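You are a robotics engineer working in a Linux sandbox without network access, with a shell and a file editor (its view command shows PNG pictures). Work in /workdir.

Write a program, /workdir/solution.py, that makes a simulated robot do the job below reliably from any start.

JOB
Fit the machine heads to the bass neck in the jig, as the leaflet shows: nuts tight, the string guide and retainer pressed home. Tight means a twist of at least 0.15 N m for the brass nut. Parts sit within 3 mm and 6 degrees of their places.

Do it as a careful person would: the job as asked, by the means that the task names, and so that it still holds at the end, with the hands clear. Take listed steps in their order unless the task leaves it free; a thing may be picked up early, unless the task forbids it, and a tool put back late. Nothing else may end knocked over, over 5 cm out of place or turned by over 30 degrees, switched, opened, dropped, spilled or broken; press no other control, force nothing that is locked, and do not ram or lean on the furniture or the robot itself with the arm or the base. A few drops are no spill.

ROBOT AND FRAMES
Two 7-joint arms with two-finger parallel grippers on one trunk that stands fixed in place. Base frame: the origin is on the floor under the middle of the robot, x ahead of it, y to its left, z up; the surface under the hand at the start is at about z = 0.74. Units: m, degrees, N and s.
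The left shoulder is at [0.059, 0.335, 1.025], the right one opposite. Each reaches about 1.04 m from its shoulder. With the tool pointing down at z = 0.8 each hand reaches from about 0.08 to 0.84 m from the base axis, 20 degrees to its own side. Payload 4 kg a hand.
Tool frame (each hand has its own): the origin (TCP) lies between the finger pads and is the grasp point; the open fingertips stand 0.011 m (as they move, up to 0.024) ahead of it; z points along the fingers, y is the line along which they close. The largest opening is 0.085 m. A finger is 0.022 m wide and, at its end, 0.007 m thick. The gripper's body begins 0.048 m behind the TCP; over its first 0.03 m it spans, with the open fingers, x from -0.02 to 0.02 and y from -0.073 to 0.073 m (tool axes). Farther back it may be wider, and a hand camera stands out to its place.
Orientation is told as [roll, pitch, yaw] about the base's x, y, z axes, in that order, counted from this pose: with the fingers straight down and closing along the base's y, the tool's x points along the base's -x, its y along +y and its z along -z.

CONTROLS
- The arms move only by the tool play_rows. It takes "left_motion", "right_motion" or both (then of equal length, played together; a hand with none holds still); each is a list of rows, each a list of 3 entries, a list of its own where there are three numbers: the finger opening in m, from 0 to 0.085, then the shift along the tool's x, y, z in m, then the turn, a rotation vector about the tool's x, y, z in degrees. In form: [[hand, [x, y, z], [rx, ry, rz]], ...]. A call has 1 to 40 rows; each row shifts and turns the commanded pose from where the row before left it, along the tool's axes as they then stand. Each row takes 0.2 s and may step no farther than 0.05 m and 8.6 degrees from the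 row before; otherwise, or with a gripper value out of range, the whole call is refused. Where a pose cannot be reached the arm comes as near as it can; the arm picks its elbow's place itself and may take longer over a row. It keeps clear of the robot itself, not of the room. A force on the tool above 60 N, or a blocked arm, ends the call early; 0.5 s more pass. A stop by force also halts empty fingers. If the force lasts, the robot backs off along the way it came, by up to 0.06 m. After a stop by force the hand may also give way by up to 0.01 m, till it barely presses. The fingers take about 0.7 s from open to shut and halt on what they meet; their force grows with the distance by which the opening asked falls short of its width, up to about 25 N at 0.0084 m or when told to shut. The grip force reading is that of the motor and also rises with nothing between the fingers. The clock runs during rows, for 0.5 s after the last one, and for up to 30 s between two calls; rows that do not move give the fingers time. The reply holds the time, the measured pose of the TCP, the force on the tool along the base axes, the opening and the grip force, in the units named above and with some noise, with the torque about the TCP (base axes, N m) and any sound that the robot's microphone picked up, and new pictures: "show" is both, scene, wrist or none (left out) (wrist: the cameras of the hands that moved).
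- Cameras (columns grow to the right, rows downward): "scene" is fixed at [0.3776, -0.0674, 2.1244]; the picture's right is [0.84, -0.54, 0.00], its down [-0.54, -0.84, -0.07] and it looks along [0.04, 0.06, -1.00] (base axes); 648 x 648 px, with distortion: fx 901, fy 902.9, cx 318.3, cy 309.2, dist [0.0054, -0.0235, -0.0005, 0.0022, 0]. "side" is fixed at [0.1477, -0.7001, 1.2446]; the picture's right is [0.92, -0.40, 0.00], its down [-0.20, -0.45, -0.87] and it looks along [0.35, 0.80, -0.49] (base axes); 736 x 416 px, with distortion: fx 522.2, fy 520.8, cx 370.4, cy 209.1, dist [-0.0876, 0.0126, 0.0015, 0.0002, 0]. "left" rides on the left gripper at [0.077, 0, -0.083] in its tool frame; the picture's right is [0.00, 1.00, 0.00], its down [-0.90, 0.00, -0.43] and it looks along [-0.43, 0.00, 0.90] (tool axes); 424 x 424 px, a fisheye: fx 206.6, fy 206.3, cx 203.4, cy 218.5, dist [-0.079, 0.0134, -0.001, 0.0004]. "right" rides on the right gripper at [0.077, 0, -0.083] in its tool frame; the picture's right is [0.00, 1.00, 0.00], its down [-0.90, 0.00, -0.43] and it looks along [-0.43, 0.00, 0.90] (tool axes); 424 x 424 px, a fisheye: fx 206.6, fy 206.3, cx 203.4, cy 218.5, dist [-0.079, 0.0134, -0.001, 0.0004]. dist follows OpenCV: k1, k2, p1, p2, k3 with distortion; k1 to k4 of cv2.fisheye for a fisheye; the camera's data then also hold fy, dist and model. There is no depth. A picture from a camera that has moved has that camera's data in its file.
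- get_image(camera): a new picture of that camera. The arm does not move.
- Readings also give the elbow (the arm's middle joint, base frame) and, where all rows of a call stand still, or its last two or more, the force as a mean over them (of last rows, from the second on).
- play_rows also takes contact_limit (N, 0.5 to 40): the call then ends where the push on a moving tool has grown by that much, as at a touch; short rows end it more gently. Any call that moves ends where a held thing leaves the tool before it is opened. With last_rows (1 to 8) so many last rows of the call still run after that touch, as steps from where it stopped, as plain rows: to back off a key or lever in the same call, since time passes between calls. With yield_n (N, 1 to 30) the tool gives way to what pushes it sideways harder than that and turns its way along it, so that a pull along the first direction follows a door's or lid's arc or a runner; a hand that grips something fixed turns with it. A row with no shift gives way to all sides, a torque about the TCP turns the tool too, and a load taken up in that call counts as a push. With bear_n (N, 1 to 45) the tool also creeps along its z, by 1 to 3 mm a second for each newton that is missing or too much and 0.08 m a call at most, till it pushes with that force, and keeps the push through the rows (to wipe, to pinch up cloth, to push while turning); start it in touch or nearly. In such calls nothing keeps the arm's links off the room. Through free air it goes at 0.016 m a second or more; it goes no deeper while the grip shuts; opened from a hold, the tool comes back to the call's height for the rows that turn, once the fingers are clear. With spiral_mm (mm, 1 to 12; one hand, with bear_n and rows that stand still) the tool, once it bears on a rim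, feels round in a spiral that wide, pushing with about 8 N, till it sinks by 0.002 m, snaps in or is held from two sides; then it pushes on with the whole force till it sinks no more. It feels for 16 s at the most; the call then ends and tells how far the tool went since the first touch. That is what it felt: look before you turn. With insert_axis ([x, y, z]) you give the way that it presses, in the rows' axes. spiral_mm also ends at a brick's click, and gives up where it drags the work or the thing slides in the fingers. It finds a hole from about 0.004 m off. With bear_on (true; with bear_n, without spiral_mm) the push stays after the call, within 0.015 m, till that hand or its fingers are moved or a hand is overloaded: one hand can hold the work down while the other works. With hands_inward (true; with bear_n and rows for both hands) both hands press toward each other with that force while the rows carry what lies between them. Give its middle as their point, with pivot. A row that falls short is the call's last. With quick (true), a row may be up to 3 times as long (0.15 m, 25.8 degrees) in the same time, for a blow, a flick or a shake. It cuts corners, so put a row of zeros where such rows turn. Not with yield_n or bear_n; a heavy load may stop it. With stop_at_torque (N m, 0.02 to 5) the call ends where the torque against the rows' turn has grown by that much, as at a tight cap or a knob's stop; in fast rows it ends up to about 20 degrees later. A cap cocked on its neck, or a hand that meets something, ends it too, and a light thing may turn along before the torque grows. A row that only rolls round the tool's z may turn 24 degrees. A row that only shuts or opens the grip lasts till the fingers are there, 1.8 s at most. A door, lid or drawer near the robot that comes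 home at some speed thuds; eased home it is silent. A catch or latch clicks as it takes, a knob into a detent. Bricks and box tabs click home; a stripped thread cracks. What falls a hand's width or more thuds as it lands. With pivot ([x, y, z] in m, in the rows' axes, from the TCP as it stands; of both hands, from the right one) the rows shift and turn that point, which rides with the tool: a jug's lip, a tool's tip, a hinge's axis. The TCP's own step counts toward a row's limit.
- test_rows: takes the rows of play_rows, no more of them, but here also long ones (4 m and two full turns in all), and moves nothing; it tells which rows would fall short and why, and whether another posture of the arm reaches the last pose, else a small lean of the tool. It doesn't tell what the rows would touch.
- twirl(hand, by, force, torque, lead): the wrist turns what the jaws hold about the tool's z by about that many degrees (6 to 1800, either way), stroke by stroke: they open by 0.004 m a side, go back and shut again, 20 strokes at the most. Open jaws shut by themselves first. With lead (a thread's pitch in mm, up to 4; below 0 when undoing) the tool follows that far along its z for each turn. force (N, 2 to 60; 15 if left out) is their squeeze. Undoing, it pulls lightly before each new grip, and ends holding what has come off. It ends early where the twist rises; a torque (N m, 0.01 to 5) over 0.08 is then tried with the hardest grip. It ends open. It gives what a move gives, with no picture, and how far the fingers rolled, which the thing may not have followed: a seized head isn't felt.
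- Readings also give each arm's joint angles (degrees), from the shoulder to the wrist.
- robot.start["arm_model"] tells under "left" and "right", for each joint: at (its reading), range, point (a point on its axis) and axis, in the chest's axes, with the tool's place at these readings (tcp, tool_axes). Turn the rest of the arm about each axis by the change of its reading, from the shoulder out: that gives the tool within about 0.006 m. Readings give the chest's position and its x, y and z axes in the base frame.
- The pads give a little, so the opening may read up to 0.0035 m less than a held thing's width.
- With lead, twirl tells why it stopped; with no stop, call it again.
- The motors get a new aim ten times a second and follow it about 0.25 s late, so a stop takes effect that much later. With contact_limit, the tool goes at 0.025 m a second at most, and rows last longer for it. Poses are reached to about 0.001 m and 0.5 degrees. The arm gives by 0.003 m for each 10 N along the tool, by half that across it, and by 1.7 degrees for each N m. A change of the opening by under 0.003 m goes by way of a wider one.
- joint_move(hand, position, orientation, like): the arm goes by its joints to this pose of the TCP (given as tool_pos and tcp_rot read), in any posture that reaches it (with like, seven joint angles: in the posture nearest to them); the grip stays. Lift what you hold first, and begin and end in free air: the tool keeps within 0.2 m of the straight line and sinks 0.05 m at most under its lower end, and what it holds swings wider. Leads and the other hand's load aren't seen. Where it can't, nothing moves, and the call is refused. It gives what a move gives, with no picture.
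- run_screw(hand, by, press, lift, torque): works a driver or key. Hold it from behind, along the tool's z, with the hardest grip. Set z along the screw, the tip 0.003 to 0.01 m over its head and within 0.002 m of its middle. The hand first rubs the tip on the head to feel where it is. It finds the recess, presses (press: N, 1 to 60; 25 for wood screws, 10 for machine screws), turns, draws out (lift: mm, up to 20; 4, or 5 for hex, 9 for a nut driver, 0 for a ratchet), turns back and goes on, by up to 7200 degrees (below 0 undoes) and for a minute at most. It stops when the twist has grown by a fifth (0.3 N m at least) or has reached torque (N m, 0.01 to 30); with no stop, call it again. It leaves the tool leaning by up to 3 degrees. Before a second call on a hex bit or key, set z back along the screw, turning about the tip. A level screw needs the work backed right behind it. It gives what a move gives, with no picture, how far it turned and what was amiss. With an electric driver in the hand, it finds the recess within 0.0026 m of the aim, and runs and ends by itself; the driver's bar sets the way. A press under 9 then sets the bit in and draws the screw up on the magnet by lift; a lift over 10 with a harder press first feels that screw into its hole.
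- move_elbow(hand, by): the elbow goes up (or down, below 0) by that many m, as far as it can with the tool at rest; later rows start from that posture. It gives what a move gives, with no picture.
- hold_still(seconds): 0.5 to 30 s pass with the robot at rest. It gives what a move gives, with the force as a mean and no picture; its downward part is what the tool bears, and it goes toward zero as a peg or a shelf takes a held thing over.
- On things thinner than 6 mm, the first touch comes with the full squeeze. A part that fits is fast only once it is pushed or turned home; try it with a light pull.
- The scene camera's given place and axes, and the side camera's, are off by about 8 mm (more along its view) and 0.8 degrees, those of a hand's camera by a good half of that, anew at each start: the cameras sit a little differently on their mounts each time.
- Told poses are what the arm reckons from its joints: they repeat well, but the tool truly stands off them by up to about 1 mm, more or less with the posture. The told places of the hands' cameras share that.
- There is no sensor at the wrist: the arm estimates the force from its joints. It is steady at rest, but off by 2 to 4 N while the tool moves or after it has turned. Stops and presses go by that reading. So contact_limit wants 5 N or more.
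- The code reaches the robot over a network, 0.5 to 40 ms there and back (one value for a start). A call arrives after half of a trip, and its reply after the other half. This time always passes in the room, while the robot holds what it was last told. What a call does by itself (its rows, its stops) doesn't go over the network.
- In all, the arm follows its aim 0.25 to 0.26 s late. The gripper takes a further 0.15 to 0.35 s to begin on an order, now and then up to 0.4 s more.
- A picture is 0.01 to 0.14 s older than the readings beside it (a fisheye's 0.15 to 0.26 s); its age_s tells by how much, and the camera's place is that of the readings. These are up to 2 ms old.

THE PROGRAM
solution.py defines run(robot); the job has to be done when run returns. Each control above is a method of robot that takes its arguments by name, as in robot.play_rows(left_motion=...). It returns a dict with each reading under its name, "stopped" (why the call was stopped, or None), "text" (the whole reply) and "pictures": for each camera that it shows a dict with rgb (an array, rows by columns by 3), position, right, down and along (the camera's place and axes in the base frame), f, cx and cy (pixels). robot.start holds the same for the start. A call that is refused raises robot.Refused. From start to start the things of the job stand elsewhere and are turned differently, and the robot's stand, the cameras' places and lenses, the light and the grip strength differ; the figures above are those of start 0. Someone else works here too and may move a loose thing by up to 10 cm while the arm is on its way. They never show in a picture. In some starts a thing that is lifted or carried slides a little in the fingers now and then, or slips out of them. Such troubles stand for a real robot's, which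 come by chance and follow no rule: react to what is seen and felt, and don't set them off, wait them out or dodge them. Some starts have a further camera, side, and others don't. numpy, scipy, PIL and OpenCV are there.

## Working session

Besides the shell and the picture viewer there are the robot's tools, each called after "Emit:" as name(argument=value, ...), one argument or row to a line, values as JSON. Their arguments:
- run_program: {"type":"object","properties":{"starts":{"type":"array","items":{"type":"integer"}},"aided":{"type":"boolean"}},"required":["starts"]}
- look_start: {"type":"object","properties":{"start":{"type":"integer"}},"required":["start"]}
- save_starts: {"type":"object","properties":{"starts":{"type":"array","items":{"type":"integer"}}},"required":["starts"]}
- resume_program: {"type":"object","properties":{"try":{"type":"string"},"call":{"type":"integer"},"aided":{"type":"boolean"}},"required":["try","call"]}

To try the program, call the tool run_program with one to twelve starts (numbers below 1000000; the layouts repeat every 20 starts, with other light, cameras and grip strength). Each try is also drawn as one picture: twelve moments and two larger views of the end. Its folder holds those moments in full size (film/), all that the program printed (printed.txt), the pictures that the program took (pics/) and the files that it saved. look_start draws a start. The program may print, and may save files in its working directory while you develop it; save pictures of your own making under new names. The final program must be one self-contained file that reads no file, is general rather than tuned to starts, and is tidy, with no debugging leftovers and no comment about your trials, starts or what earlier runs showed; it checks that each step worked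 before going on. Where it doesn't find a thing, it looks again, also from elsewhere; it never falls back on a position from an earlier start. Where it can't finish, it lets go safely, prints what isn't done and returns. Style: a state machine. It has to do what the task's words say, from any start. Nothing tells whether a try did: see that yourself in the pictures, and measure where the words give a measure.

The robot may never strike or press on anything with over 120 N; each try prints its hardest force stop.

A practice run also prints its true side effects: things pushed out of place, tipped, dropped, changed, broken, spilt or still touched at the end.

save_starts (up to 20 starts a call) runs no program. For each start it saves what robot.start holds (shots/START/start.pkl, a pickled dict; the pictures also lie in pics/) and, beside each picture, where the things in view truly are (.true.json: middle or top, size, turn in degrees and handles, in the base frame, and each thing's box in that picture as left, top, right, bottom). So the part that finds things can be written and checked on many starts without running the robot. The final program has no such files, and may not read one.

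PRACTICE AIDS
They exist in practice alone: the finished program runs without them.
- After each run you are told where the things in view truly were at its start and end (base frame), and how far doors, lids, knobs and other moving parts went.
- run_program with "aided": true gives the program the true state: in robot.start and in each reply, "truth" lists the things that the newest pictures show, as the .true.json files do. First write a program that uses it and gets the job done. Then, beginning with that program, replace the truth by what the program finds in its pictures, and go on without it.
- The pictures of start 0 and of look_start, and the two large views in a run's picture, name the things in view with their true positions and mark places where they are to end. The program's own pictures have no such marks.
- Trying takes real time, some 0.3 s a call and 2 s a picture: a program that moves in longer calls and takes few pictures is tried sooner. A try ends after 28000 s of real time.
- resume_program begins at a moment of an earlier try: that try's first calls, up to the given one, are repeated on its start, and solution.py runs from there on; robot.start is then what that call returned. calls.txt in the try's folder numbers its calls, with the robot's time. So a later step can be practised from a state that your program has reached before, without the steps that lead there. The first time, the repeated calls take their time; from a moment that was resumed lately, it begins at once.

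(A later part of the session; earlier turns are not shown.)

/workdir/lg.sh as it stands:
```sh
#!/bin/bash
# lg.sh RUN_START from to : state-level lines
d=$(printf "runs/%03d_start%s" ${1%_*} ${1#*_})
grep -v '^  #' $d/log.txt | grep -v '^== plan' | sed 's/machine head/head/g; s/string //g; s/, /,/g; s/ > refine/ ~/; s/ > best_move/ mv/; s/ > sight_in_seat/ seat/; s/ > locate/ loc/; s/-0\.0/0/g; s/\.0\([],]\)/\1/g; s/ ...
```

```bash
cd /workdir && ./lg.sh 44_103 1 '$' 170 | awk '/neck4/{s=1} s' | head -120
```

```text
== survey neck4 neck #179 pic54 314s
 ~ leaflet [644.8,-24.2,-0.4,0,0] 0.16=0.37*0.44 d[-0.5,-1,0,0,0,0]
 loc neck [322.9,100,22,-87.5,0] 0.50=0.65*0.77 err[-0.4,1.9,0.5] t0
 loc guide [669,316.6,0,175.3,0] 0.40=0.57*0.71 err[0,0.6,0.1] t0
 loc washer [605.9,-232.2,17,42.4,0] 0.68=0.74*0.91 err[-0.1,-0.2,0] t0
 loc washer [606,-124.2,17,101.5,0] 0.59=0.68*0.86 err[0,-0.2,0] t0
 loc washer [606,-178.2,17,-159.1,0] 0.66=0.73*0.90 err[0,-0.2,0] t0
 loc washer [606,-69.9,17,43.1,0] 0.63=0.77*0.82 err[0,0.1,0] t0
 loc nut [402,-149.3,0,51.3,0] 0.38=0.53*0.72 err[0,-0.3,0] t0
 loc nut [486.7,-4.1,12,75.5,0] 0.62=0.74*0.84 err[-0.3,-0.1,0] t0
 loc nut [611.6,-372.9,0,-123.6,0] 0.51=0.62*0.82 err[-0.4,-0.9,0] t0
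 loc nut [735.6,-290.9,0,7.1,0] 0.50=0.71*0.88 err[-0.4,0.1,0] t0
 loc retainer [489.2,-308.7,0,0.3,0] 0.49=0.67*0.73 err[-0.8,0.3,0] t0
== locate neck4 nut #210 pic69 355s
 loc nut [486.9,-4.5,12,-44.1,0] 0.63=0.74*0.85 err[-0.1,-0.5,0] t0
 mv left cost 1.4/1.4 w21/34 [486.9,-4.5,37.4,-14.1,0] -> [585,195,25.4,30,0]
== pick neck4 nut #214 pic71 388s
 ~ nut [487.3,-3.9,12,-44.2,0] 0.58=0.78*0.75 err[0.3,0.1,0] t0 d[0.4,0.6,0,0,0,-0.1]
== set_aside neck4 nut #227 pic72 412s
== search neck4 nut #231 pic72 423s
 > find_small nut [585.6,195.4,0,60.1,0] 0.54=0.70*0.78 err[-0.4,0.4,0] t0
== locate neck4 retainer #239 pic76 433s
 loc retainer [489.7,-308.8,0,-1.9,0] 0.61=0.68*0.90 err[-0.3,0.2,0] t0
 mv right cost 0.0/0.0 w17/30 [489.7,-308.8,35.9,-46.9,0] -> [411,-84,35.9,-30,0]
== pick neck4 retainer #244 pic78 450s
 ~ retainer [489.5,-308.3,0,-1.9,0] 0.63=0.74*0.85 err[-0.5,0.7,0] t0 d[-0.2,0.5,0,0,0,0]
== set_aside neck4 retainer #257 pic79 467s
== search neck4 retainer #261 pic79 478s
 > find_small retainer [411.6,-83.5,0,2.3,0] 0.59=0.67*0.88 err[-0.4,-0.5,0] t0
== review neck4 neck #269 pic83 488s
== check head0 head #269 pic83 488s
 seat head [508.4,51.1,12,-0.1,0] 0.39=0.67*0.61 err[-0.6,0.1,-0.3] t0 off[-0.6,-0.5,0,0,0,0.1]
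== check head1 head #273 pic85 494s
 seat head [508.5,114.4,12,0.5,0] 0.37=0.62*0.60 err[-0.5,-0.4,-0.3] t0 off[-0.6,-1.2,0,0,0,0.6]
== check head2 head #277 pic87 498s
 seat head [460.7,50.2,12,179.3,0] 0.37=0.65*0.58 err[-0.3,-0.5,-0.3] t0 off[-0.3,-1.5,0,0,0,-0.6]
== check head3 head #281 pic89 502s
 seat head [460.6,114.6,12,179.3,0] 0.36=0.65*0.57 err[-0.4,-1.2,-0.3] t0 off[-0.5,-1.1,0,0,0,-0.6]
== locate neck4 neck #285 pic91 506s
 loc neck [322.8,99.1,22,-87.6,0] 0.57=0.80*0.71 err[-0.9,1,0.5] t0
 mv right cost 0.1/0.2 w48/72 [330.6,-88.8,47.2,-87.6,0] -> [484.7,-104.3,56.7,-90.1,0]
== pick neck4 neck #289 pic93 511s
 ~ neck [323.1,98.8,22,-87.6,0] 0.28=0.38*0.74 err[-0.6,0.7,0.5] t0 d[0.3,-0.2,0,0,0,0]
== fit neck4 neck #297 pic94 524s
SAY TEST DROP
!! fit Setback('the neck is not in the fingers')
SAY fit: the neck is not in the fingers
== recover neck4 neck #300 pic94 529s
== search neck4 neck #303 pic94 532s
 > find_large neck [377.3,99,7.9,-83.4,10.8] 0.38=0.80*0.68 err[-0.7,1.7,0.4] t11
== review neck4 neck #311 pic98 543s
== locate neck4 neck #311 pic98 543s
 loc neck [377.6,99.1,8.3,-83.4,11.2] 0.57=0.81*0.70 err[-0.4,1.8,0.4] t11
 mv NONE
!! plan Setback('there is no room to take hold of the neck')
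SAY plan: there is no room to take hold of the neck
== recover neck4 neck #315 pic100 559s
== review neck4 neck #317 pic100 563s
== locate neck4 neck #317 pic100 563s
 loc neck [378.1,99.4,9.2,-83.2,11.4] 0.51=0.81*0.63 err[0.5,2.1,0.4] t11
 mv NONE
!! plan Setback('there is no room to take hold of the neck')
SAY plan: there is no room to take hold of the neck
== recover neck4 neck #321 pic102 566s
== review neck4 neck #323 pic102 571s
== locate neck4 neck #323 pic102 571s
 loc neck [377.5,98.8,8,-83.4,11.2] 0.56=0.82*0.69 err[-0.6,1.6,0.3] t11
 mv NONE
!! plan Setback('there is no room to take hold of the neck')
SAY plan: there is no room to take hold of the neck
== recover neck4 neck #327 pic104 574s
== review neck4 neck #329 pic104 578s
== locate neck4 neck #329 pic104 578s
 loc neck [377.7,98.9,8.3,-83.4,11.3] 0.57=0.81*0.70 err[-0.4,1.6,0.1] t11
 mv NONE
!! plan Setback('there is no room to take hold of the neck')
SAY plan: there is no room to take hold of the neck
== recover neck4 neck #333 pic106 582s
== review neck4 neck #335 pic106 586s
== locate neck4 neck #335 pic106 586s
 loc neck [377.4,98.9,8.3,-83.4,11.2] 0.57=0.81*0.70 err[-0.6,1.6,0.3] t11
 mv NONE
!! plan Setback('there is no room to take hold of the neck')
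SAY plan: there is no room to take hold of the neck
== recover neck4 neck #339 pic108 590s
== review neck4 neck #341 pic108 594s
== locate neck4 neck #341 pic108 594s
 loc neck [377.7,99,8.4,-83.4,11.1] 0.56=0.81*0.69 err[-0.4,1.7,0.3] t11
 mv NONE
!! plan Setback('there is no room to take hold of the neck')
SAY plan: there is no room to take hold of the neck
== recover neck4 neck #345 pic110 598s
== review neck4 neck #347 pic110 602s
== locate neck4 neck #347 pic110 602s
 loc neck [377.6,99,8.4,-83.3,11.2] 0.57=0.82*0.69 err[-0.4,1.7,0.5] t11
 mv NONE
!! plan Setback('there is no room to take hold of the neck')
SAY plan: there is no room to take hold of the neck
== recover neck4 neck #351 pic112 606s
== review neck4 neck #353 pic112 610s
== locate neck4 neck #353 pic112 610s
 loc neck [377.7,99,8.9,-83.4,11.4] 0.56=0.81*0.70 err[-0.5,1.7,0.5] t11
 mv NONE
!! plan Setback('there is no room to take hold of the neck')
SAY plan: there is no room to take hold of the neck
== recover neck4 neck #357 pic114 614s
== review neck4 neck #359 pic114 618s
== locate neck4 neck #359 pic114 618s
 loc neck [377.5,98.9,8.3,-83.3,11.3] 0.55=0.81*0.68 err[-0.2,1.6,0.4] t11
 mv NONE
!! plan Setback('there is no room to take hold of the neck')
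SAY plan: there is no room to take hold of the neck
== recover neck4 neck #363 pic116 621s
== review neck4 neck #365 pic116 626s
== locate neck4 neck #365 pic116 626s
 loc neck [377.6,98.9,8.8,-83.3,11.3] 0.58=0.81*0.71 err[-0.3,1.6,0.6] t11
 mv NONE
!! plan Setback('there is no room to take hold of the neck')
SAY plan: there is no room to take hold of the neck
== recover neck4 neck #369 pic118 629s
```

View /workdir/runs/044_start103/film.png

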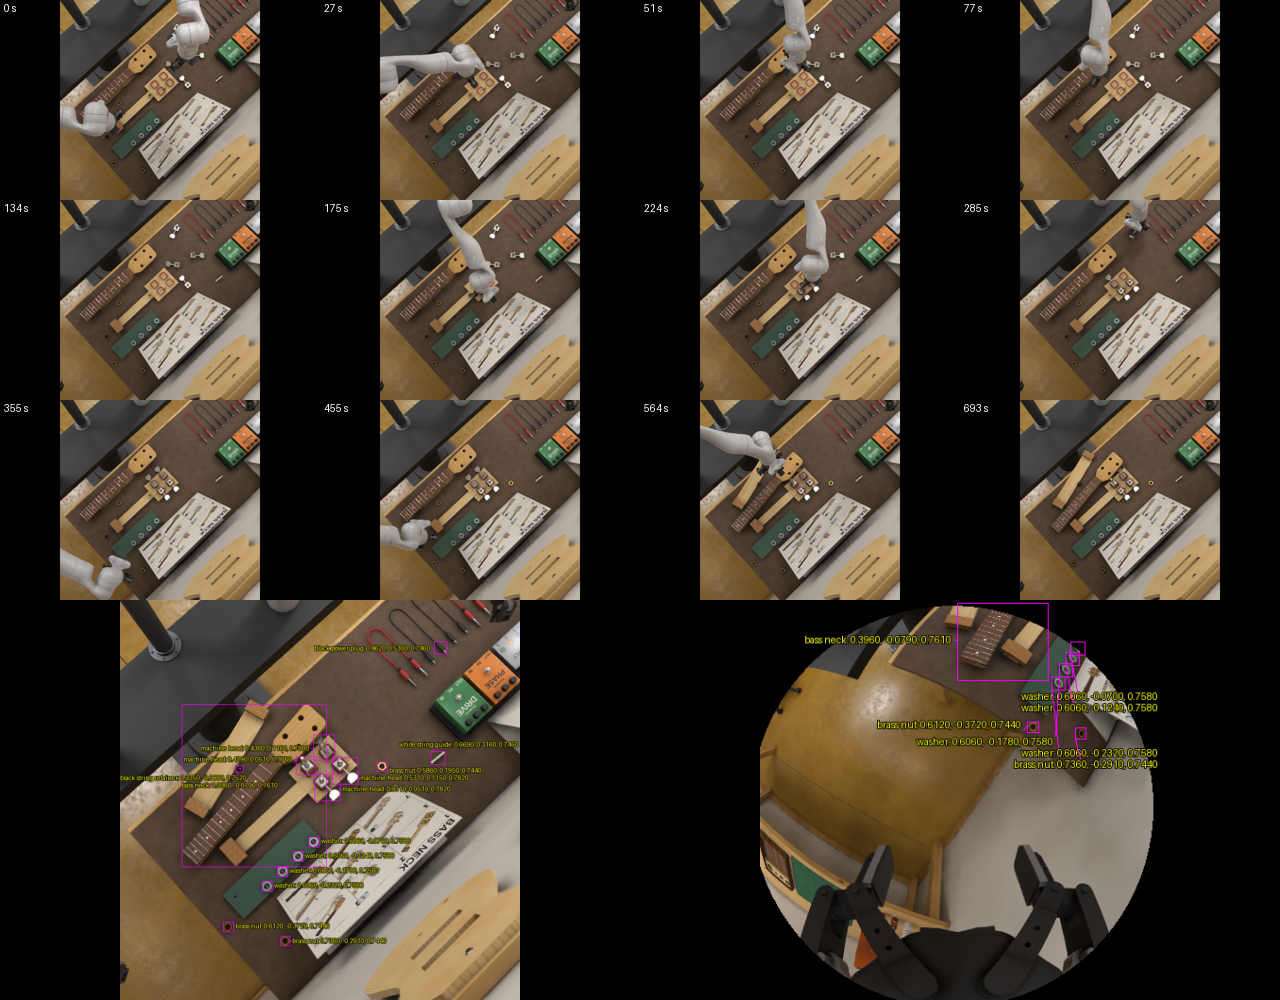

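```bash
cd /workdir && cat src/25_kinds.py src/40_bench.py
```

```text
# ---------------------------------------------------------------- the things of the job

@dataclass(eq=False)
class Kind:
    """A sort of thing. It is found by the material of its first `marked` solids, on a grid of `grain` mm.
    It looks the same after a turn of `period` about its z. `rests` are the ways it lies by itself when
    not upright, as pitch and roll, and `leans` further ways it may lie against something. `polished` lists
    the solids whose sides mirror the bench, each with how far its upper faces can be trusted not to."""
    name: str
    shape: Shape
    material: str
    marked: int = 1
    grain: float = 1.0
    period: float = 360.0
    rests: tuple = ()
    leans: tuple = ()
    wobble: float = 0.0
    polished: dict = None

    @property
    def small(self):
        return self.shape.radius < 60

    @property
    def sag(self):
        """How much lower than it was gripped it may come to hang, should it slide or tip in the fingers."""
        return max(9.0, self.shape.radius / 8)

    @cached_property
    def marker(self):
        return Shape(self.shape.solids[:self.marked], spacing=3 * self.grain)

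    @cached_property
    def attitudes(self):
        """For each way of lying, upright first, the attitudes all round the vertical."""
        step = min(20.0, np.degrees(4.5 * self.grain / self.marker.radius))

        def all_round(tilt, period):
            yaws = np.arange(0, period - 0.1, period / np.ceil(period / step))
            return [pose(0, 0, 0, yaw, *tilt)[:3, :3] for yaw in yaws]

        return [all_round((0, 0), self.period)] + [all_round(tilt, 360) for tilt in self.rests + self.leans]


POSTS = [(32, 24), (-32, 24), (32, -24), (-32, -24)]
RIBS = [pose(x, -21.5, 17) for x in (-42, 12, 66, 120)]
PLATE_TOP = 12.0
GEARBOX_HEIGHT = 16.0
HEADSTOCK_TOP = 15.0
FRETBOARD_TOP = 25.0
PIN_HOLE_X = 70.0
SLOT_X = 98.4


def neck_section(start, end, z):
    widths = np.interp((start, end), (88, 427), (22.2, 27.6))
    return Solid([(start, -widths[0]), (end, -widths[1]), (end, widths[1]), (start, widths[0])], z)


POCKET_WALL = Solid([(14.45, 12), (18.9, 12), (18.2, 17)], (-14.7, 14.7), pose(roll=90))
JIG = Kind("jig", Shape(
    [block((-67, 78), (-55, 55), (0, PLATE_TOP)), block((78, 300), (-20, 20), (0, PLATE_TOP)),
     block((298, 338), (-32, 32), (0, 28))]
    + [POCKET_WALL.moved(pose(x, y, yaw=yaw)) for x, y in POSTS for yaw in (0, 90, 180, 270)], spacing=3),
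    "wood", marked=2, grain=3)
LEAFLET = Kind("leaflet", Shape(
    [block(x, (-210, 210), (-1, 0)).moved(pose(z=1, pitch=-54)) for x in ((0, 40), (0, 327))], spacing=6),
    "white", grain=5)
BOARD = Kind("washer board", Shape(
    [block((-140, 140), (-40, 40), (0, 10))] + [block((-3, 3), (-17, 17), (-7, 0)).moved(rib) for rib in RIBS],
    spacing=3), "green", grain=3, period=180)
CRADLE = Kind("cradle", Shape([block((12, 342), (-30, 30), (-22, 0))], spacing=3), "wood")
NECK = Kind("neck", Shape(
    [Solid([(-72.5, -32.6), (-68.5, -39.5), (-62, -42), (57.6, -42), (88.6, -23), (88.6, 23), (57.6, 42),
            (-49.5, 42), (-57.6, 39.8), (-64.6, 33.3), (-67.8, 24.5)], (0, HEADSTOCK_TOP)),
     neck_section(86, 427, (0, 19)), neck_section(90, 95.3, (5, FRETBOARD_TOP)),
     neck_section(101.5, 427, (5, FRETBOARD_TOP))],
    [rod(14.7, (0, HEADSTOCK_TOP), x, y) for x, y in POSTS] + [rod(4.1, (5, HEADSTOCK_TOP), PIN_HOLE_X)]
    + [rod(6.2, (20, FRETBOARD_TOP), x) for x in (172.9, 223.2, 268, 307.9, 359.8, 403.4)], spacing=3),
    "wood", grain=2, wobble=4)
HEAD = Kind("machine head", Shape(
    [block((-13.5, 13.5), (-13.5, 13.5), (0, 14.3)), rod(13.6, (10, 40.8)),
     Solid([(34.2, -4.3), (40.2, -12.7), (53.9, -14.5), (58, -11.8), (57.8, 9.4), (51.9, 14.2), (40.2, 12.7),
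            (34.2, 4.3)], (7.9, 11.8)),
     rod(4, (10, 38), sides=12).moved(pose(z=9.9, pitch=90)), rod(10, (30, 59.2))]),
    "steel", marked=4, grain=1.5, rests=((0, 90), (0, -90), (-90, 0), (0, 102), (0, -102), (-102, 0), (138, 0)),
    leans=((22, 0), (-25, 0), (0, 28), (0, -28), (0, 58), (0, -58), (-58, 0)), wobble=8, polished={0: 1, 2: 0.3, 3: 1})
THREAD = np.array([(0, 0, z) for z in range(18, 39, 4)])
WASHER = Kind("washer", Shape([rod(25, (0, 2))], [rod(14.2, (0, 2))]), "steel", period=1,
              leans=((25, 0), (50, 0), (75, 0)), wobble=8)
NUT = Kind("nut", Shape([rod(21.2, (0, 8), sides=6)], [rod(13.9, (0, 8))], spacing=1), "brass", period=60,
           rests=((90, 0),), leans=((30, 0), (0, 30), (55, 0), (0, 55)), wobble=10)
GUIDE = Kind("string guide", Shape([block((-2.8, 2.8), (-22.2, 22.2), (0, 10.3))], spacing=1), "white", period=180,
             rests=((90, 0),), wobble=6)
NOTCHES = np.array(list(product((-1.5, 0, 1.5), (-16.5, -5.5, 5.5, 16.5), (9.6,))))
RETAINER = Kind("string retainer", Shape([rod(16.6, (12, 19)), rod(9, (8.3, 14)), rod(4, (0, 10), sides=12)]),
                "black", marked=2, period=1, rests=((59, 0), (90, 0), (180, 0)), wobble=8)


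@dataclass(eq=False)
class Thing:
    kind: Kind
    place: np.ndarray

    @property
    def middle(self):
        return apply(self.place, self.kind.marker.middle)

    def distance(self, points):
        return self.kind.shape.distance(apply(inverse(self.place), points))

    def gap_to(self, other):
        """How far apart two things look from above."""
        pairs = [[apply(thing.place, thing.kind.shape.points)[:, :2], thing] for thing in (self, other)]
        if any(thing.tops(spots).any() for (spots, _), (_, thing) in zip(pairs, pairs[::-1])):
            return 0.0
        return cKDTree(pairs[0][0]).query(pairs[1][0])[0].min()

    def hides(self, eye, points):
        own = inverse(self.place)
        return self.kind.shape.entry(apply(own, [eye]), apply(own, points)) < 1

    def tops(self, spots):
        """Its height over spots on the bench; 0 beside it."""
        ends = [apply(inverse(self.place), np.c_[spots, np.full(len(spots), z)]) for z in (300, 0)]
        return np.maximum(300.2 - 300 * self.kind.shape.entry(*ends), 0)


# ---------------------------------------------------------------- what lies where

PLAN_GRAIN = 3.0
PLAN = level_grid((540, -30, 0), 600, PLAN_GRAIN)[:, 70:-70]
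LEAST_SCORE = 0.14
GOOD_MATCH = 0.65
SIGHT_RANGE = 330.0
NECK_FLOORS = (22, 0, 28, 50)


class Bench:
    """The things found so far, and a plan of where the bench top shows. `foreign` keeps, for each kind,
    a plan of what looks like its material but is none of its parts."""

    def __init__(self):
        self.things = []
        self.bare = np.zeros(PLAN.shape[:2], bool)
        self.top = np.ones(PLAN.shape[:2], np.uint8)
        self.clutter = np.zeros(PLAN.shape[:2], np.uint8)
        self.foreign = {}

    def all(self, kind):
        return [thing for thing in self.things if thing.kind is kind]

    def one(self, kind):
        return next(iter(self.all(kind)), None)

    def near(self, point, radius, without=None):
        return [thing for thing in self.things if thing is not without and thing.distance([point])[0] < radius]

    def behind_neck(self, eye, point):
        """Whether the neck stands between an eye and a place beside it."""
        around = level_grid(point, 6, 6).reshape(-1, 3)
        return any(neck.distance(around).min() > 0 and neck.hides(eye, around).any() for neck in self.all(NECK))

    def nearest_views(self, views, point, count):
        seeing = [view for view in views
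                  if np.linalg.norm(view.eye - point) < SIGHT_RANGE and view.sees(level_grid(point, 12, 12)).all()]
        clear = [view for view in seeing if not self.behind_neck(view.eye, point)]
        return sorted(clear or seeing, key=lambda view: np.linalg.norm((view.eye - point) * (1.5, 1.5, 1)))[:count]

    @staticmethod
    def tops(spots, things):
        return np.max([thing.tops(spots) for thing in things] + [np.zeros(len(spots))], 0)

    def floors(self, centre, radius, without=None):
        """The heights at which a part can rest near a place."""
        spots = level_grid(centre, radius, radius / 8)[..., :2].reshape(-1, 2)
        large = [thing for thing in self.near(centre, radius + 60, without) if not thing.kind.small]
        tops = np.sort(self.tops(spots, large))
        levels = np.split(tops, np.flatnonzero(np.diff(tops) > 0.7) + 1)
        return sorted({0.0, *(float(np.median(level)) for level in levels if len(level) > 4 and level[0] < 60)})

    def chart(self, views):
        """Note where the bench top shows, and how high unknown things on it are taken to be."""
        self.bare |= cv2.blur(plan_view(views, "bench", PLAN), (2, 2)) > 0.55
        patches = cv2.morphologyEx(np.uint8(self.bare), cv2.MORPH_OPEN, np.ones((7, 7)))
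        labels = cv2.connectedComponents(cv2.dilate(patches, np.ones((5, 5))) | np.uint8(self.bare))[1] * patches
        main = np.argwhere(labels == np.bincount(labels.ravel(), minlength=2)[1:].argmax() + 1)
        if len(main):
            self.top = paint(np.zeros_like(patches), cv2.boxPoints(cv2.minAreaRect(np.float32(main[:, ::-1]))), 1)
        known = cv2.dilate(self._covered(self.things), np.ones((13, 13)))
        unknown = cv2.erode(self.top, np.ones((7, 7))) & ~self.bare & (1 - known)
        self.clutter = np.maximum(15 * cv2.morphologyEx(unknown, cv2.MORPH_OPEN, np.ones((2, 2))),
                                  70 * cv2.morphologyEx(unknown, cv2.MORPH_OPEN, np.ones((20, 20))))

    def note_foreign(self, kind, views):
        """To be called when all parts of a kind are accounted for."""
        parts = cv2.dilate(self._covered(thing for thing in self.things if thing.kind.wobble), np.ones((5, 5)))
        alike = plan_view(views, kind.material, PLAN + (0, 0, 5))
        self.foreign[kind] = cv2.dilate(alike * (1 - parts), np.ones((3, 3)))

    def free_spot(self, part, reserved):
        """A spot on the bare bench with room around it, not far from the part and within reach of both arms."""
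        others = [thing for thing in self.things if thing is not part]
        free = self.top & (self.clutter == 0) & (1 - self._covered(others + reserved))
        room = PLAN_GRAIN * cv2.distanceTransform(np.uint8(free), cv2.DIST_L2, 5) - part.kind.shape.radius
        way, outlying = (np.linalg.norm(PLAN[..., :2] - point, axis=2) for point in (part.middle[:2], (500, 0)))
        merit = np.minimum(room, 45 + tilt_of(part.place) / 4) - 0.03 * way - 0.15 * np.maximum(outlying - 200, 0)
        return PLAN.reshape(-1, 3)[merit.argmax(), :2]

    def _covered(self, things):
        covered = np.zeros_like(self.top)
        for thing in things:
            for solid in thing.kind.shape.solids:
                paint(covered, self._cells(apply(thing.place, solid.rims)), 1)
        return covered

    @staticmethod
    def _cells(points):
        return (np.asarray(points)[..., :2] - PLAN[0, 0, :2]) / PLAN_GRAIN

    def read(self, plan, points):
        return sample(plan, self._cells(points), cv2.INTER_NEAREST)

    def find_large(self, kind, views):
        """Search the whole bench for a large thing; the neck may lie at several heights."""
        sightings = []
        for floor in NECK_FLOORS if kind is NECK else (0,):
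            if all(sighting.match < GOOD_MATCH for sighting in sightings):
                sightings.append(self._find_resting_at(kind, views, floor))
        return max(sightings, key=lambda sighting: sighting.score)

    def _find_resting_at(self, kind, views, floor):
        centre = np.array([500.0, -50.0, floor + kind.marker.middle[2]])
        grid = level_grid(centre, 330 + kind.marker.radius, kind.grain)
        plan = plan_view(views, kind.material, grid)
        for jig in self.all(JIG) if floor < PLATE_TOP + GEARBOX_HEIGHT else ():
            plan *= jig.tops(grid[..., :2].reshape(-1, 2)).reshape(plan.shape) == 0
        guesses = []
        for attitude in kind.attitudes[0]:
            place = frame(attitude, centre - attitude @ kind.marker.middle)
            weights = stencil(kind, place, centre + (0, 0, 1e4), centre[2], kind.marker.radius + 4 * kind.grain)
            _, contrast, _, (column, row) = cv2.minMaxLoc(cv2.filter2D(plan, -1, weights))
            guesses.append((contrast, row, column))
        centre = grid[max(guesses)[1:]]
        views = sorted(views, key=lambda view: np.linalg.norm(view.eye - centre))[:4]
        guesses = match_silhouettes(kind, views, centre, 15, [floor])
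        half_turn = pose(*2 * kind.marker.middle[:2], yaw=180)
        place = best_fit(kind, views, guesses + [guess @ half_turn for guess in guesses], [floor]).place
        return best_fit(kind, views, [place @ pose(shift * kind.grain) for shift in (0, -3, 3)], [floor])

    def locate(self, kind, views, centre, radius, known=None):
        """The best sighting of a part within a radius of the centre, where it may be known already."""
        views = self.nearest_views(views, centre, 4)
        if not views:
            return Sighting(pose(*centre))
        floors, others = self.floors(centre, 20, known), self.near(centre, 60, known)
        guesses = match_silhouettes(kind, views, centre, radius, floors) + ([known.place] if known else [])
        sighting = best_fit(kind, views, guesses, floors, others)
        if kind is HEAD and sighting.contrast > 0.33 and sighting.score < 0.3:
            sighting = best_fit(kind, views, turned_about_posts([sighting.place] + guesses), floors, others)
        if len(views) == 1:
            sighting.belief *= 0.8
        if kind is GUIDE:
            sighting.place = notches_shown(sighting.place, views)
        if kind in self.foreign:
            foreign = self.read(self.foreign[kind], apply(sighting.place, kind.marker.points)).mean()
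            sighting.belief *= np.interp(foreign, (0.15, 0.5), (1, 0.55))
        return sighting

    def find_small(self, kind, views, wanted):
        """Search the pictures for parts of a kind that are not known yet; gives the best sightings first."""
        grid = PLAN + (0, 0, 10)
        grid[..., 2] = np.maximum(10, self.tops(PLAN[..., :2].reshape(-1, 2), self.all(NECK)).reshape(PLAN.shape[:2]))
        plan = plan_view(views, kind.material, grid)
        size = kind.marker.radius / PLAN_GRAIN
        blobs = cv2.GaussianBlur(plan, (0, 0), 0.4 * size) - cv2.GaussianBlur(plan, (0, 0), 1.2 * size)
        blobs *= (blobs == ndimage.maximum_filter(blobs, int(size) + 2)) & (self.top > 0) & (self.clutter < 50)
        found, faintest = [], 0.03
        for cell in np.argsort(-blobs, axis=None)[:60]:
            centre = grid.reshape(-1, 3)[cell]
            if blobs.flat[cell] < faintest:
                break
            if not self._accounted_for(centre, kind, found):
                sighting = self.locate(kind, views, centre, 0.65 * kind.marker.radius + 3)
                if sighting.score > LEAST_SCORE and not self._is_double(sighting, kind, found):
                    found.append(sighting)
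            if sum(sighting.score > 2 * LEAST_SCORE for sighting in found) >= wanted:
                faintest = max(faintest, 0.85 * blobs.flat[cell])
        return sorted(found, key=lambda sighting: -sighting.score)[:wanted]

    def _look_alikes(self, kind, found):
        alike = {"steel", "white"} if kind.material in ("steel", "white") else {kind.material}
        return ([thing for thing in self.things if thing.kind.material in alike and thing.kind.small]
                + [Thing(kind, sighting.place) for sighting in found])

    def _accounted_for(self, point, kind, found):
        """Whether a blob belongs to the leaflet or to a part that is known already."""
        around = level_grid(point, 15, 15)[..., :2].reshape(-1, 2)
        on_leaflet = self.tops(around, self.all(LEAFLET)).any()
        return on_leaflet or self.tops([point[:2]], self._look_alikes(kind, found)).any()

    def _is_double(self, sighting, kind, found):
        """Whether a sighting takes up the room of a part that is known already."""
        points = apply(sighting.place, kind.shape.points)
        return any(np.mean(part.distance(points) < 2.5) > 0.3 for part in self._look_alikes(kind, found))
```

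```bash
cd /workdir && cat src/30_fit.py src/35_find.py; cat pl.py | head -40; cat xlib.py | head -60
```

```text
# ---------------------------------------------------------------- fitting shapes to the edges in pictures

@dataclass
class Edges:
    """Edge points of a shape, each with the pixel at which a picture shows it."""
    points: np.ndarray
    pixels: np.ndarray
    across: np.ndarray
    weights: np.ndarray
    sureness: np.ndarray

    def misses(self, view, place):
        return ((view.project(apply(place, self.points)) - self.pixels) * self.across).sum(1)


def mirrors_bench(shape, place, eye):
    """For each edge point of a polished shape, whether the faces beside it show nothing but the bench."""
    rays = (apply(place, shape.points) - eye)[:, None]
    normals = unit(shape.faces) @ place[:3, :3].T
    facing = (rays * normals).sum(2)
    return ((facing > 0) | (rays[..., 2] < 2 * facing * normals[..., 2])).all(1)


def find_edges(view, shape, place, reach, others=(), kind=None):
    """Look up to `reach` pixels across each edge in sight for a step in colour; with a kind, for a step
    that suits its material."""
    index, on_outline, beside = shape.edges_seen_from(apply(inverse(place), view.eye))
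    points = apply(place, shape.points[index])
    keep = view.sees(points)
    for other in others:
        keep &= ~other.hides(view.eye, points)
    index, on_outline, beside, points = index[keep], on_outline[keep], beside[keep], points[keep]
    pixels = view.project(points)
    along = view.project(apply(place, shape.points[index] + 0.1 * shape.tangents[index])) - pixels
    outward = view.project(apply(place, shape.points[index] + 0.1 * shape.faces[index].sum(1))) - pixels
    across = unit(along[:, ::-1] * (1, -1))
    across *= np.where((across * outward).sum(1, keepdims=True) < 0, -1, 1)

    steps = np.arange(-reach - 1.5, reach + 1.6, 0.25)
    line = pixels[:, None] + steps[:, None] * across[:, None]
    slope = ndimage.gaussian_filter1d(sample(view.rgb, line, cv2.INTER_CUBIC), 2.0, axis=1, order=1, mode="nearest")
    strength = 4 * np.linalg.norm(slope, axis=2)
    before, here, after = strength[:, :-2], strength[:, 1:-1], strength[:, 2:]
    merit = here / (here + 25) * (here >= before) * (here >= after) * (sample(view.open_area, line)[:, 1:-1] > 0.99)
    sureness = np.interp(beside * view.focal[0], (0.2, 0.8, 2.2, 3.5), (0.5, 0.1, 0.1, 1))
    if kind:
        likeness = sample(view.likeness(kind.material), line)
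        fall = -ndimage.gaussian_filter1d(likeness, 3.0, axis=1, order=1, mode="nearest")
        merit *= np.where(on_outline[:, None], np.clip(0.3 + 12 * fall[:, 1:-1], 0.1, 1.2), 0.7)
    if kind and kind.polished:
        sureness[mirrors_bench(shape, place, view.eye)[index]] *= 0.2
    best = np.arange(len(index)), (merit * np.maximum(1 - (steps[1:-1] / (reach + 0.5)) ** 2, 0)).argmax(1)
    shift = steps[1:-1][best[1]] + 0.125 * ((before - after) / np.minimum(before - 2 * here + after, -1e-3))[best]
    weights = merit[best] * (np.abs(shift) <= reach) * np.minimum(np.linalg.norm(along, axis=1) * 10, 1)
    return Edges(shape.points[index], pixels + np.clip(shift, -reach, reach)[:, None] * across, across,
                 weights * sureness, sureness)


def fit_edges(shape, views, places, spread, reaches, others=(), kind=None):
    """Find the change that lays a shape on its edges. `places` turns a change into the shape's pose for
    each view; `spread` is how large a change is expected. Gives the change and how well the edges match."""
    spread = np.asarray(spread, float)
    change = np.zeros(len(spread))
    for reach in reaches:
        found = [find_edges(view, shape, place, reach, others, kind)
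                 for view, place in zip(views, places(change * spread))]
        weights = np.concatenate([edges.weights for edges in found] + [[]])
        if len(weights) < 6:
            return change * spread, 0.0
        trials = [np.concatenate([edges.misses(*pair) for edges, *pair in zip(found, views, places(trial * spread))])
                  for trial in change + 0.02 * np.eye(len(spread) + 1, len(spread), -1)]
        slopes = np.transpose(trials[1:] - trials[0]) / 0.02
        at_zero = trials[0] - slopes @ change
        for tolerance in (1.0, 0.5, 0.3, 0.2, 0.2):
            trust = weights / (1 + ((at_zero + slopes @ change) / (tolerance * reach)) ** 2)
            change = -np.linalg.solve((slopes.T * trust) @ slopes + np.eye(len(spread)), (slopes.T * trust) @ at_zero)
    sureness = np.concatenate([edges.sureness for edges in found])
    matched = np.minimum(weights / 0.2, sureness) * np.exp(-((at_zero + slopes @ change) / 0.8) ** 2)
    return change * spread, float(matched.sum() / sureness.sum())


# ---------------------------------------------------------------- finding things

@dataclass
class Sighting:
    place: np.ndarray
    contrast: float = 0.0
    match: float = 0.0
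    belief: float = 1.0

    @property
    def score(self):
        return self.contrast * self.match * self.belief


def level_grid(centre, radius, grain):
    """A level square of points about a centre; x grows with the column, y with the row."""
    ticks = np.arange(-round(radius / grain), round(radius / grain) + 1) * grain
    return np.stack(np.meshgrid(ticks, ticks, [0.0]), -1)[:, :, 0] + centre


def cast(eye, points, z):
    """Where the lines from the eye through the points meet the level z."""
    return eye[:2] + (points[..., :2] - eye[:2]) * (z - eye[2]) / np.minimum(points[..., 2:] - eye[2], -10)


def stencil(kind, place, eye, level, radius):
    """Weights over a level grid that take the mean around a thing from the mean inside it."""
    cells = round(radius / kind.grain)
    middle = cast(eye, apply(place, kind.marker.middle), level)

    def outline(points):
        pixels = (cast(eye, apply(place, points), level) - middle) / kind.grain + cells
        return paint(np.zeros((2 * cells + 1,) * 2, np.float32), pixels, 1)

    inside = np.max([outline(solid.rims) for solid in (kind.shape if kind.small else kind.marker).solids], 0)
    for hole in kind.shape.holes:
        inside *= 1 - outline(hole.rims[0]) * outline(hole.rims[1])
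    around = cv2.dilate(inside, cv2.getStructuringElement(cv2.MORPH_ELLIPSE, (9, 9))) - inside
    if kind.polished:
        inside = np.max([kind.polished[number] * outline(solid.upper_corners(place[2, :3]))
                         if number in kind.polished else outline(solid.rims)
                         for number, solid in enumerate(kind.marker.solids)], 0)
    return inside / max(inside.sum(), 1) - around / max(around.sum(), 1)


def stencil_radius(kind, view, centre):
    return 4 * kind.grain + kind.marker.radius / max(0.6, unit(view.eye - centre)[2])


def match_silhouettes(kind, views, centre, radius, floors):
    """The likeliest poses within a radius of the centre, resting at one of the floor heights; best first."""
    spots = level_grid((*centre[:2], 0), radius, kind.grain)
    spots = np.stack([spots + (0, 0, floor) for floor in floors])
    sizes = [stencil_radius(kind, view, centre) for view in views]
    patches = [sample(view.likeness(kind.material), view.project(level_grid(centre, radius + size + 25, kind.grain)))
               for view, size in zip(views, sizes)]
    seen = np.maximum(sum(view.sees(spots) for view in views), min(1.5, len(views)))

    def best_with(attitude):
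        resting = frame(attitude, -attitude @ kind.marker.middle)
        resting = raised(resting, -apply(resting, kind.shape.points)[:, 2].min())
        middles = spots + apply(resting, kind.marker.middle)
        place = pose(*centre[:2], min(floors, key=lambda floor: abs(floor + 5 - centre[2]))) @ resting
        total = 0
        for view, size, patch in zip(views, sizes, patches):
            contrast = cv2.matchTemplate(patch, stencil(kind, place, view.eye, centre[2], size), cv2.TM_CCORR)
            cells = (cast(view.eye, middles, centre[2]) - centre[:2]) / kind.grain + len(contrast) // 2
            total += sample(contrast, cells) / seen
        best = np.unravel_index(total.argmax(), total.shape)
        return Sighting(pose(*spots[best]) @ resting, total[best])

    guesses = []
    for attitudes in kind.attitudes:
        first, *rest = sorted(map(best_with, attitudes), key=lambda guess: -guess.contrast)
        distinct = [guess for guess in rest if np.linalg.norm(change_between(first.place, guess.place)) > 60]
        guesses += [first] + distinct[:1]
    guesses.sort(key=lambda guess: -guess.contrast)
    return [guess.place @ pose(yaw=yaw) for guess in guesses if guess.contrast >= guesses[0].contrast - 0.15
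            for yaw in ((0,) if kind.small else (0, -2, 2, -4, 4))]


def contrast_of(kind, place, views):
    """How much more of its material the pictures show inside a thing's outline than around it."""
    centre = apply(place, kind.marker.middle)
    contrasts = []
    for view in views:
        if view.sees([centre])[0]:
            size = stencil_radius(kind, view, centre)
            patch = sample(view.likeness(kind.material), view.project(level_grid(centre, size, kind.grain)))
            contrasts.append((patch * stencil(kind, place, view.eye, centre[2], size)).sum())
    return float(np.mean(contrasts or 0))


def refine(kind, place, views, spread, reach=3.0, others=(), about=None):
    """Fit a pose to the edges. `spread` is the doubt about it along and about the axes of the frame
    `about`; by default those are the bench's axes through the thing's middle."""
    if about is None:
        about = pose(*apply(place, kind.marker.middle))

    def changed(change):
        return about @ nudged(np.eye(4), change) @ inverse(about) @ place

    reaches = np.geomspace(reach, 1.5, 2 + round(np.log2(reach)))
    change, match = fit_edges(kind.shape, views, lambda c: [changed(c)] * len(views), np.maximum(spread, 1e-3),
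                              reaches, others, kind if kind.small else None)
    return Sighting(changed(change), contrast_of(kind, changed(change), views), match)


def fit_mount(views, jig_place, mount):
    """Fit the jig's place and the camera's mount on the hand together. Gives both and how well the edges match."""
    def changed(change):
        return nudged(jig_place, np.r_[change[:2], 0, 0, 0, change[2]]), nudged(mount, change[3:])

    def places(further):
        place, new_mount = changed(total + further)
        return [view.camera @ inverse(view.hand @ new_mount) @ place for view in views]

    total = np.zeros(9)
    for shape, reaches in ((JIG.marker, (20, 14, 10, 6, 4, 3, 2)), (JIG.shape, (4, 3, 2, 1.5))):
        change, match = fit_edges(shape, views, places, (15, 15, 3, 4, 4, 7, 0.5, 0.5, 0.5), reaches)
        total += change
    return *changed(total), match


def gap_below(kind, place, others):
    """How far a thing would float over what is under it; below 0 if it would be sunk into something."""
    points = apply(place, kind.shape.points)
    return min([points[:, 2].min()] + [other.distance(points).min() for other in others if other.kind is not HEAD])


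def leans_on(kind, place, others):
    """Whether a thing comes near something with more than its foot."""
    points = apply(place, kind.shape.points)
    near = np.minimum((points[:, 2] - points[:, 2].min() - 3) / 1.5, 4)
    return any(((other.distance(points) < near) & (near > 0)).any() for other in others)


def thread_shown(place, views):
    """How much the pictures show steel where a machine head has its thread, which mirrors nothing."""
    return np.mean([sample(view.likeness("steel"), view.project(apply(place, THREAD))) for view in views] or 0)


def laid_flat(kind, place, floors):
    """The nearest pose in which the thing rests by itself on one of the floors, with the angle and the
    height that it takes to get there."""
    ups = [place[:3, :3] @ pose(0, 0, 0, 0, *tilt)[2, :3] for tilt in ((0, 0),) + kind.rests]
    up = max(ups, key=lambda way: way[2])
    angle = np.degrees(np.arccos(min(up[2], 1)))
    attitude = turn(angle * unit(np.cross(up, (0, 0, 1)))) @ place[:3, :3]
    flat = frame(attitude, apply(place, kind.marker.middle) - attitude @ kind.marker.middle)
    gap = min(np.subtract(floors, apply(flat, kind.shape.points)[:, 2].min()), key=abs)
    return raised(flat, gap), angle, gap


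def best_fit(kind, views, guesses, floors, others=()):
    """The best sighting that any of the guessed poses leads to. Poses that lean on nothing, float or
    sink into something are believed less."""
    sightings = []
    shift, spin = 2 * kind.grain, np.degrees(3 * kind.grain / kind.marker.radius)
    for guess in guesses:
        spread = (shift, shift, shift * bool(kind.wobble), kind.wobble, kind.wobble, spin)
        sighting = refine(kind, guess, views, spread, 2 + 2 * kind.grain, others)
        sightings.append(sighting)
        flat, angle, gap = laid_flat(kind, sighting.place, floors)
        if angle < 20 and abs(gap) < 7:
            sighting.belief = 0.85
            sightings.append(refine(kind, flat, views, (shift, shift, 0.1, 0, 0, spin), 1 + 2 * kind.grain, others))
        elif not leans_on(kind, sighting.place, others):
            sighting.belief = np.interp(angle, (35, 65), (0.7, 0.35))
    for sighting in sightings if kind.small else ():
        sighting.belief *= np.interp(abs(gap_below(kind, sighting.place, others)), (1.5, 4), (1, 0.7))
        if kind is HEAD:
            sighting.belief *= np.interp(thread_shown(sighting.place, views), (0.35, 0.7), (0.5, 1))
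    return max(sightings, key=lambda sighting: sighting.score)


def turned_about_posts(guesses):
    """Poses of a machine head with its key all round, for the first few guesses whose posts point apart."""
    distinct = []
    for guess in guesses:
        if all(guess[:3, 2] @ other[:3, 2] < 0.8 for other in distinct):
            distinct.append(guess)
    return [guess @ pose(yaw=yaw) for guess in distinct[:4] for yaw in range(0, 360, 20)]


def notches_shown(place, views):
    """Of the two poses of the guide that have the same outline, the one with its notches where the
    pictures show dark gaps; in doubt the upright one."""
    def brightness(points):
        return sum(sample(view.rgb, view.project(points)).sum() for view in views)

    def darkness(guess):
        gaps, *teeth = [brightness(apply(guess, NOTCHES + (0, shift, 0))) for shift in (0, -3, 3)]
        return 0.04 * guess[2, 2] - gaps / (np.mean(teeth) + 1)

    return max(place, place @ pose(z=GUIDE.shape.high[2], pitch=180), key=darkness)


def plan_view(views, material, grid):
    """How much each point of a grid looks like a material, going mostly by the nearest pictures."""
    total = weight = 1e-9
    for view in views:
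        pixels = view.project(grid)
        nearness = (200 / np.linalg.norm((grid - view.eye) * (1.5, 1.5, 1), axis=-1)) ** 6
        total = total + nearness * sample(view.likeness(material), pixels)
        weight = weight + nearness * sample(view.open_area, pixels)
    return np.float32(total / (weight + 1e-4))


"""pl.py RUN from to [scale cols]: montage of the pictures of a plain run between two calls."""
import sys,glob,cv2,json,os
from mont import mont
d=glob.glob('runs/%03d_start%s'%(int(sys.argv[1].split('_')[0]),sys.argv[1].split('_')[1]))[0]
a,b=int(sys.argv[2]),int(sys.argv[3])
fs=sorted([f for f in glob.glob(d+'/pics/*.png') if a<=int(os.path.basename(f).split('_')[0])<=b],key=lambda f:int(os.path.basename(f).split('_')[0]))
ims=[]
for f in fs:
    im=cv2.imread(f); cv2.putText(im,os.path.basename(f),(2,14),0,0.5,(0,255,255)); ims.append(im)
    j=json.load(open(f[:-3]+'json')); print(os.path.basename(f),j['position'],j['along'])
mont(ims,'v/m.png',int(sys.argv[5]) if len(sys.argv)>5 else 3,float(sys.argv[4]) if len(sys.argv)>4 else 1)
import numpy as np, cv2, pickle, time, os, sys
from scipy.spatial.transform import Rotation as Rot
np.set_printoptions(precision=4,suppress=True,linewidth=200)
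R0=np.array([[-1,0,0],[0,1,0],[0,0,-1.]])
def rpy(r,p,y): return Rot.from_euler('xyz',[r,p,y],degrees=True).as_matrix()@R0
def torpy(R): return Rot.from_matrix(R@R0.T).as_euler('xyz',degrees=True)
class X:
    def __init__(s,robot):
        s.r=robot; s.last=robot.start; s.g={h:min(0.085,robot.start[h+'_grip_width']) for h in('left','right')}; s.n=0; s.shots=[]
    def pose(s,h): return np.array(s.last[h+'_tool_pos']),rpy(*s.last[h+'_tcp_rot'])
    def upd(s,r):
        d=dict(s.last); d.update(r); s.last=d; return r
    def rows(s,h,p,R,g=None,step=0.04,ang=8,nmin=1):
        p0,Ra=s.pose(h); p=np.array(p,float)
        if R is None: R=Ra
        if g is None: g=s.g[h]
        s.g[h]=g
        rv=Rot.from_matrix(Ra.T@R).as_rotvec()
        n=max(nmin,int(np.ceil(max(np.linalg.norm(p-p0)/step,np.degrees(np.linalg.norm(rv))/ang))))
        out=[]
        for i in range(n):
            Ri=Ra@Rot.from_rotvec(rv*i/n).as_matrix()
            out.append([float(g),(Ri.T@(p-p0)/n).tolist(),np.degrees(rv/n).tolist()])
        return out
    def play(s,h,rows,**k):
        for i in range(0,len(rows),40):
            r=s.upd(s.r.play_rows(**{h+'_motion':rows[i:i+40]},**k))
            if r['stopped']: print('STOPPED',r['stopped']); break
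        return r
    def go(s,h,p,R=None,g=None,step=0.04,ang=8,**k):
        r=s.play(h,s.rows(h,p,R,g,step,ang),**k)
        s.say(h,'go %s'%np.round(p,4)); return r
    def say(s,h,t=''):
        r=s.last
        print('%.1f'%r['clock'],h,t,'->',r[h+'_tool_pos'],r[h+'_tcp_rot'],'F',r[h+'_contact_force'],'M',r[h+'_moment'],'w',r[h+'_grip_width'],r[h+'_gripper_force'],'q',r[h+'_joint angles'])
    def grip(s,h,g,n=1):
        s.g[h]=g; r=s.play(h,[[g,[0,0,0],[0,0,0]]]*n); s.say(h,'grip %.4f'%g); return r
    def pic(s,c,tag=''):
        r=s.upd(s.r.get_image(camera=c)); p=dict(r['pictures'][c]); p['tag']=tag; p['cam']=c
        for h in('left','right'): p[h+'_pose']=s.pose(h); p[h+'_w']=s.last[h+'_grip_width']; p[h+'_q']=s.last[h+'_joint angles']
        p['truth']=r.get('truth'); s.shots.append(p); pickle.dump(s.shots,open('shots.pkl','wb')); return p
    def camlook(s,h,cam,target,yaw=None,**k):
        """put the camera at cam, looking at target"""
        cam=np.array(cam,float); d=np.array(target)-cam; d/=np.linalg.norm(d)
        if yaw is None: yaw=np.degrees(np.arctan2(d[1],d[0]))
        el=np.degrees(np.arctan2(d[0]*np.cos(np.radians(yaw))+d[1]*np.sin(np.radians(yaw)),-d[2]))
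        R=rpy(0,-(el-25.5+12),yaw)
        return s.go(h,cam-R@[0.077,0,-0.083],R,**k)
```

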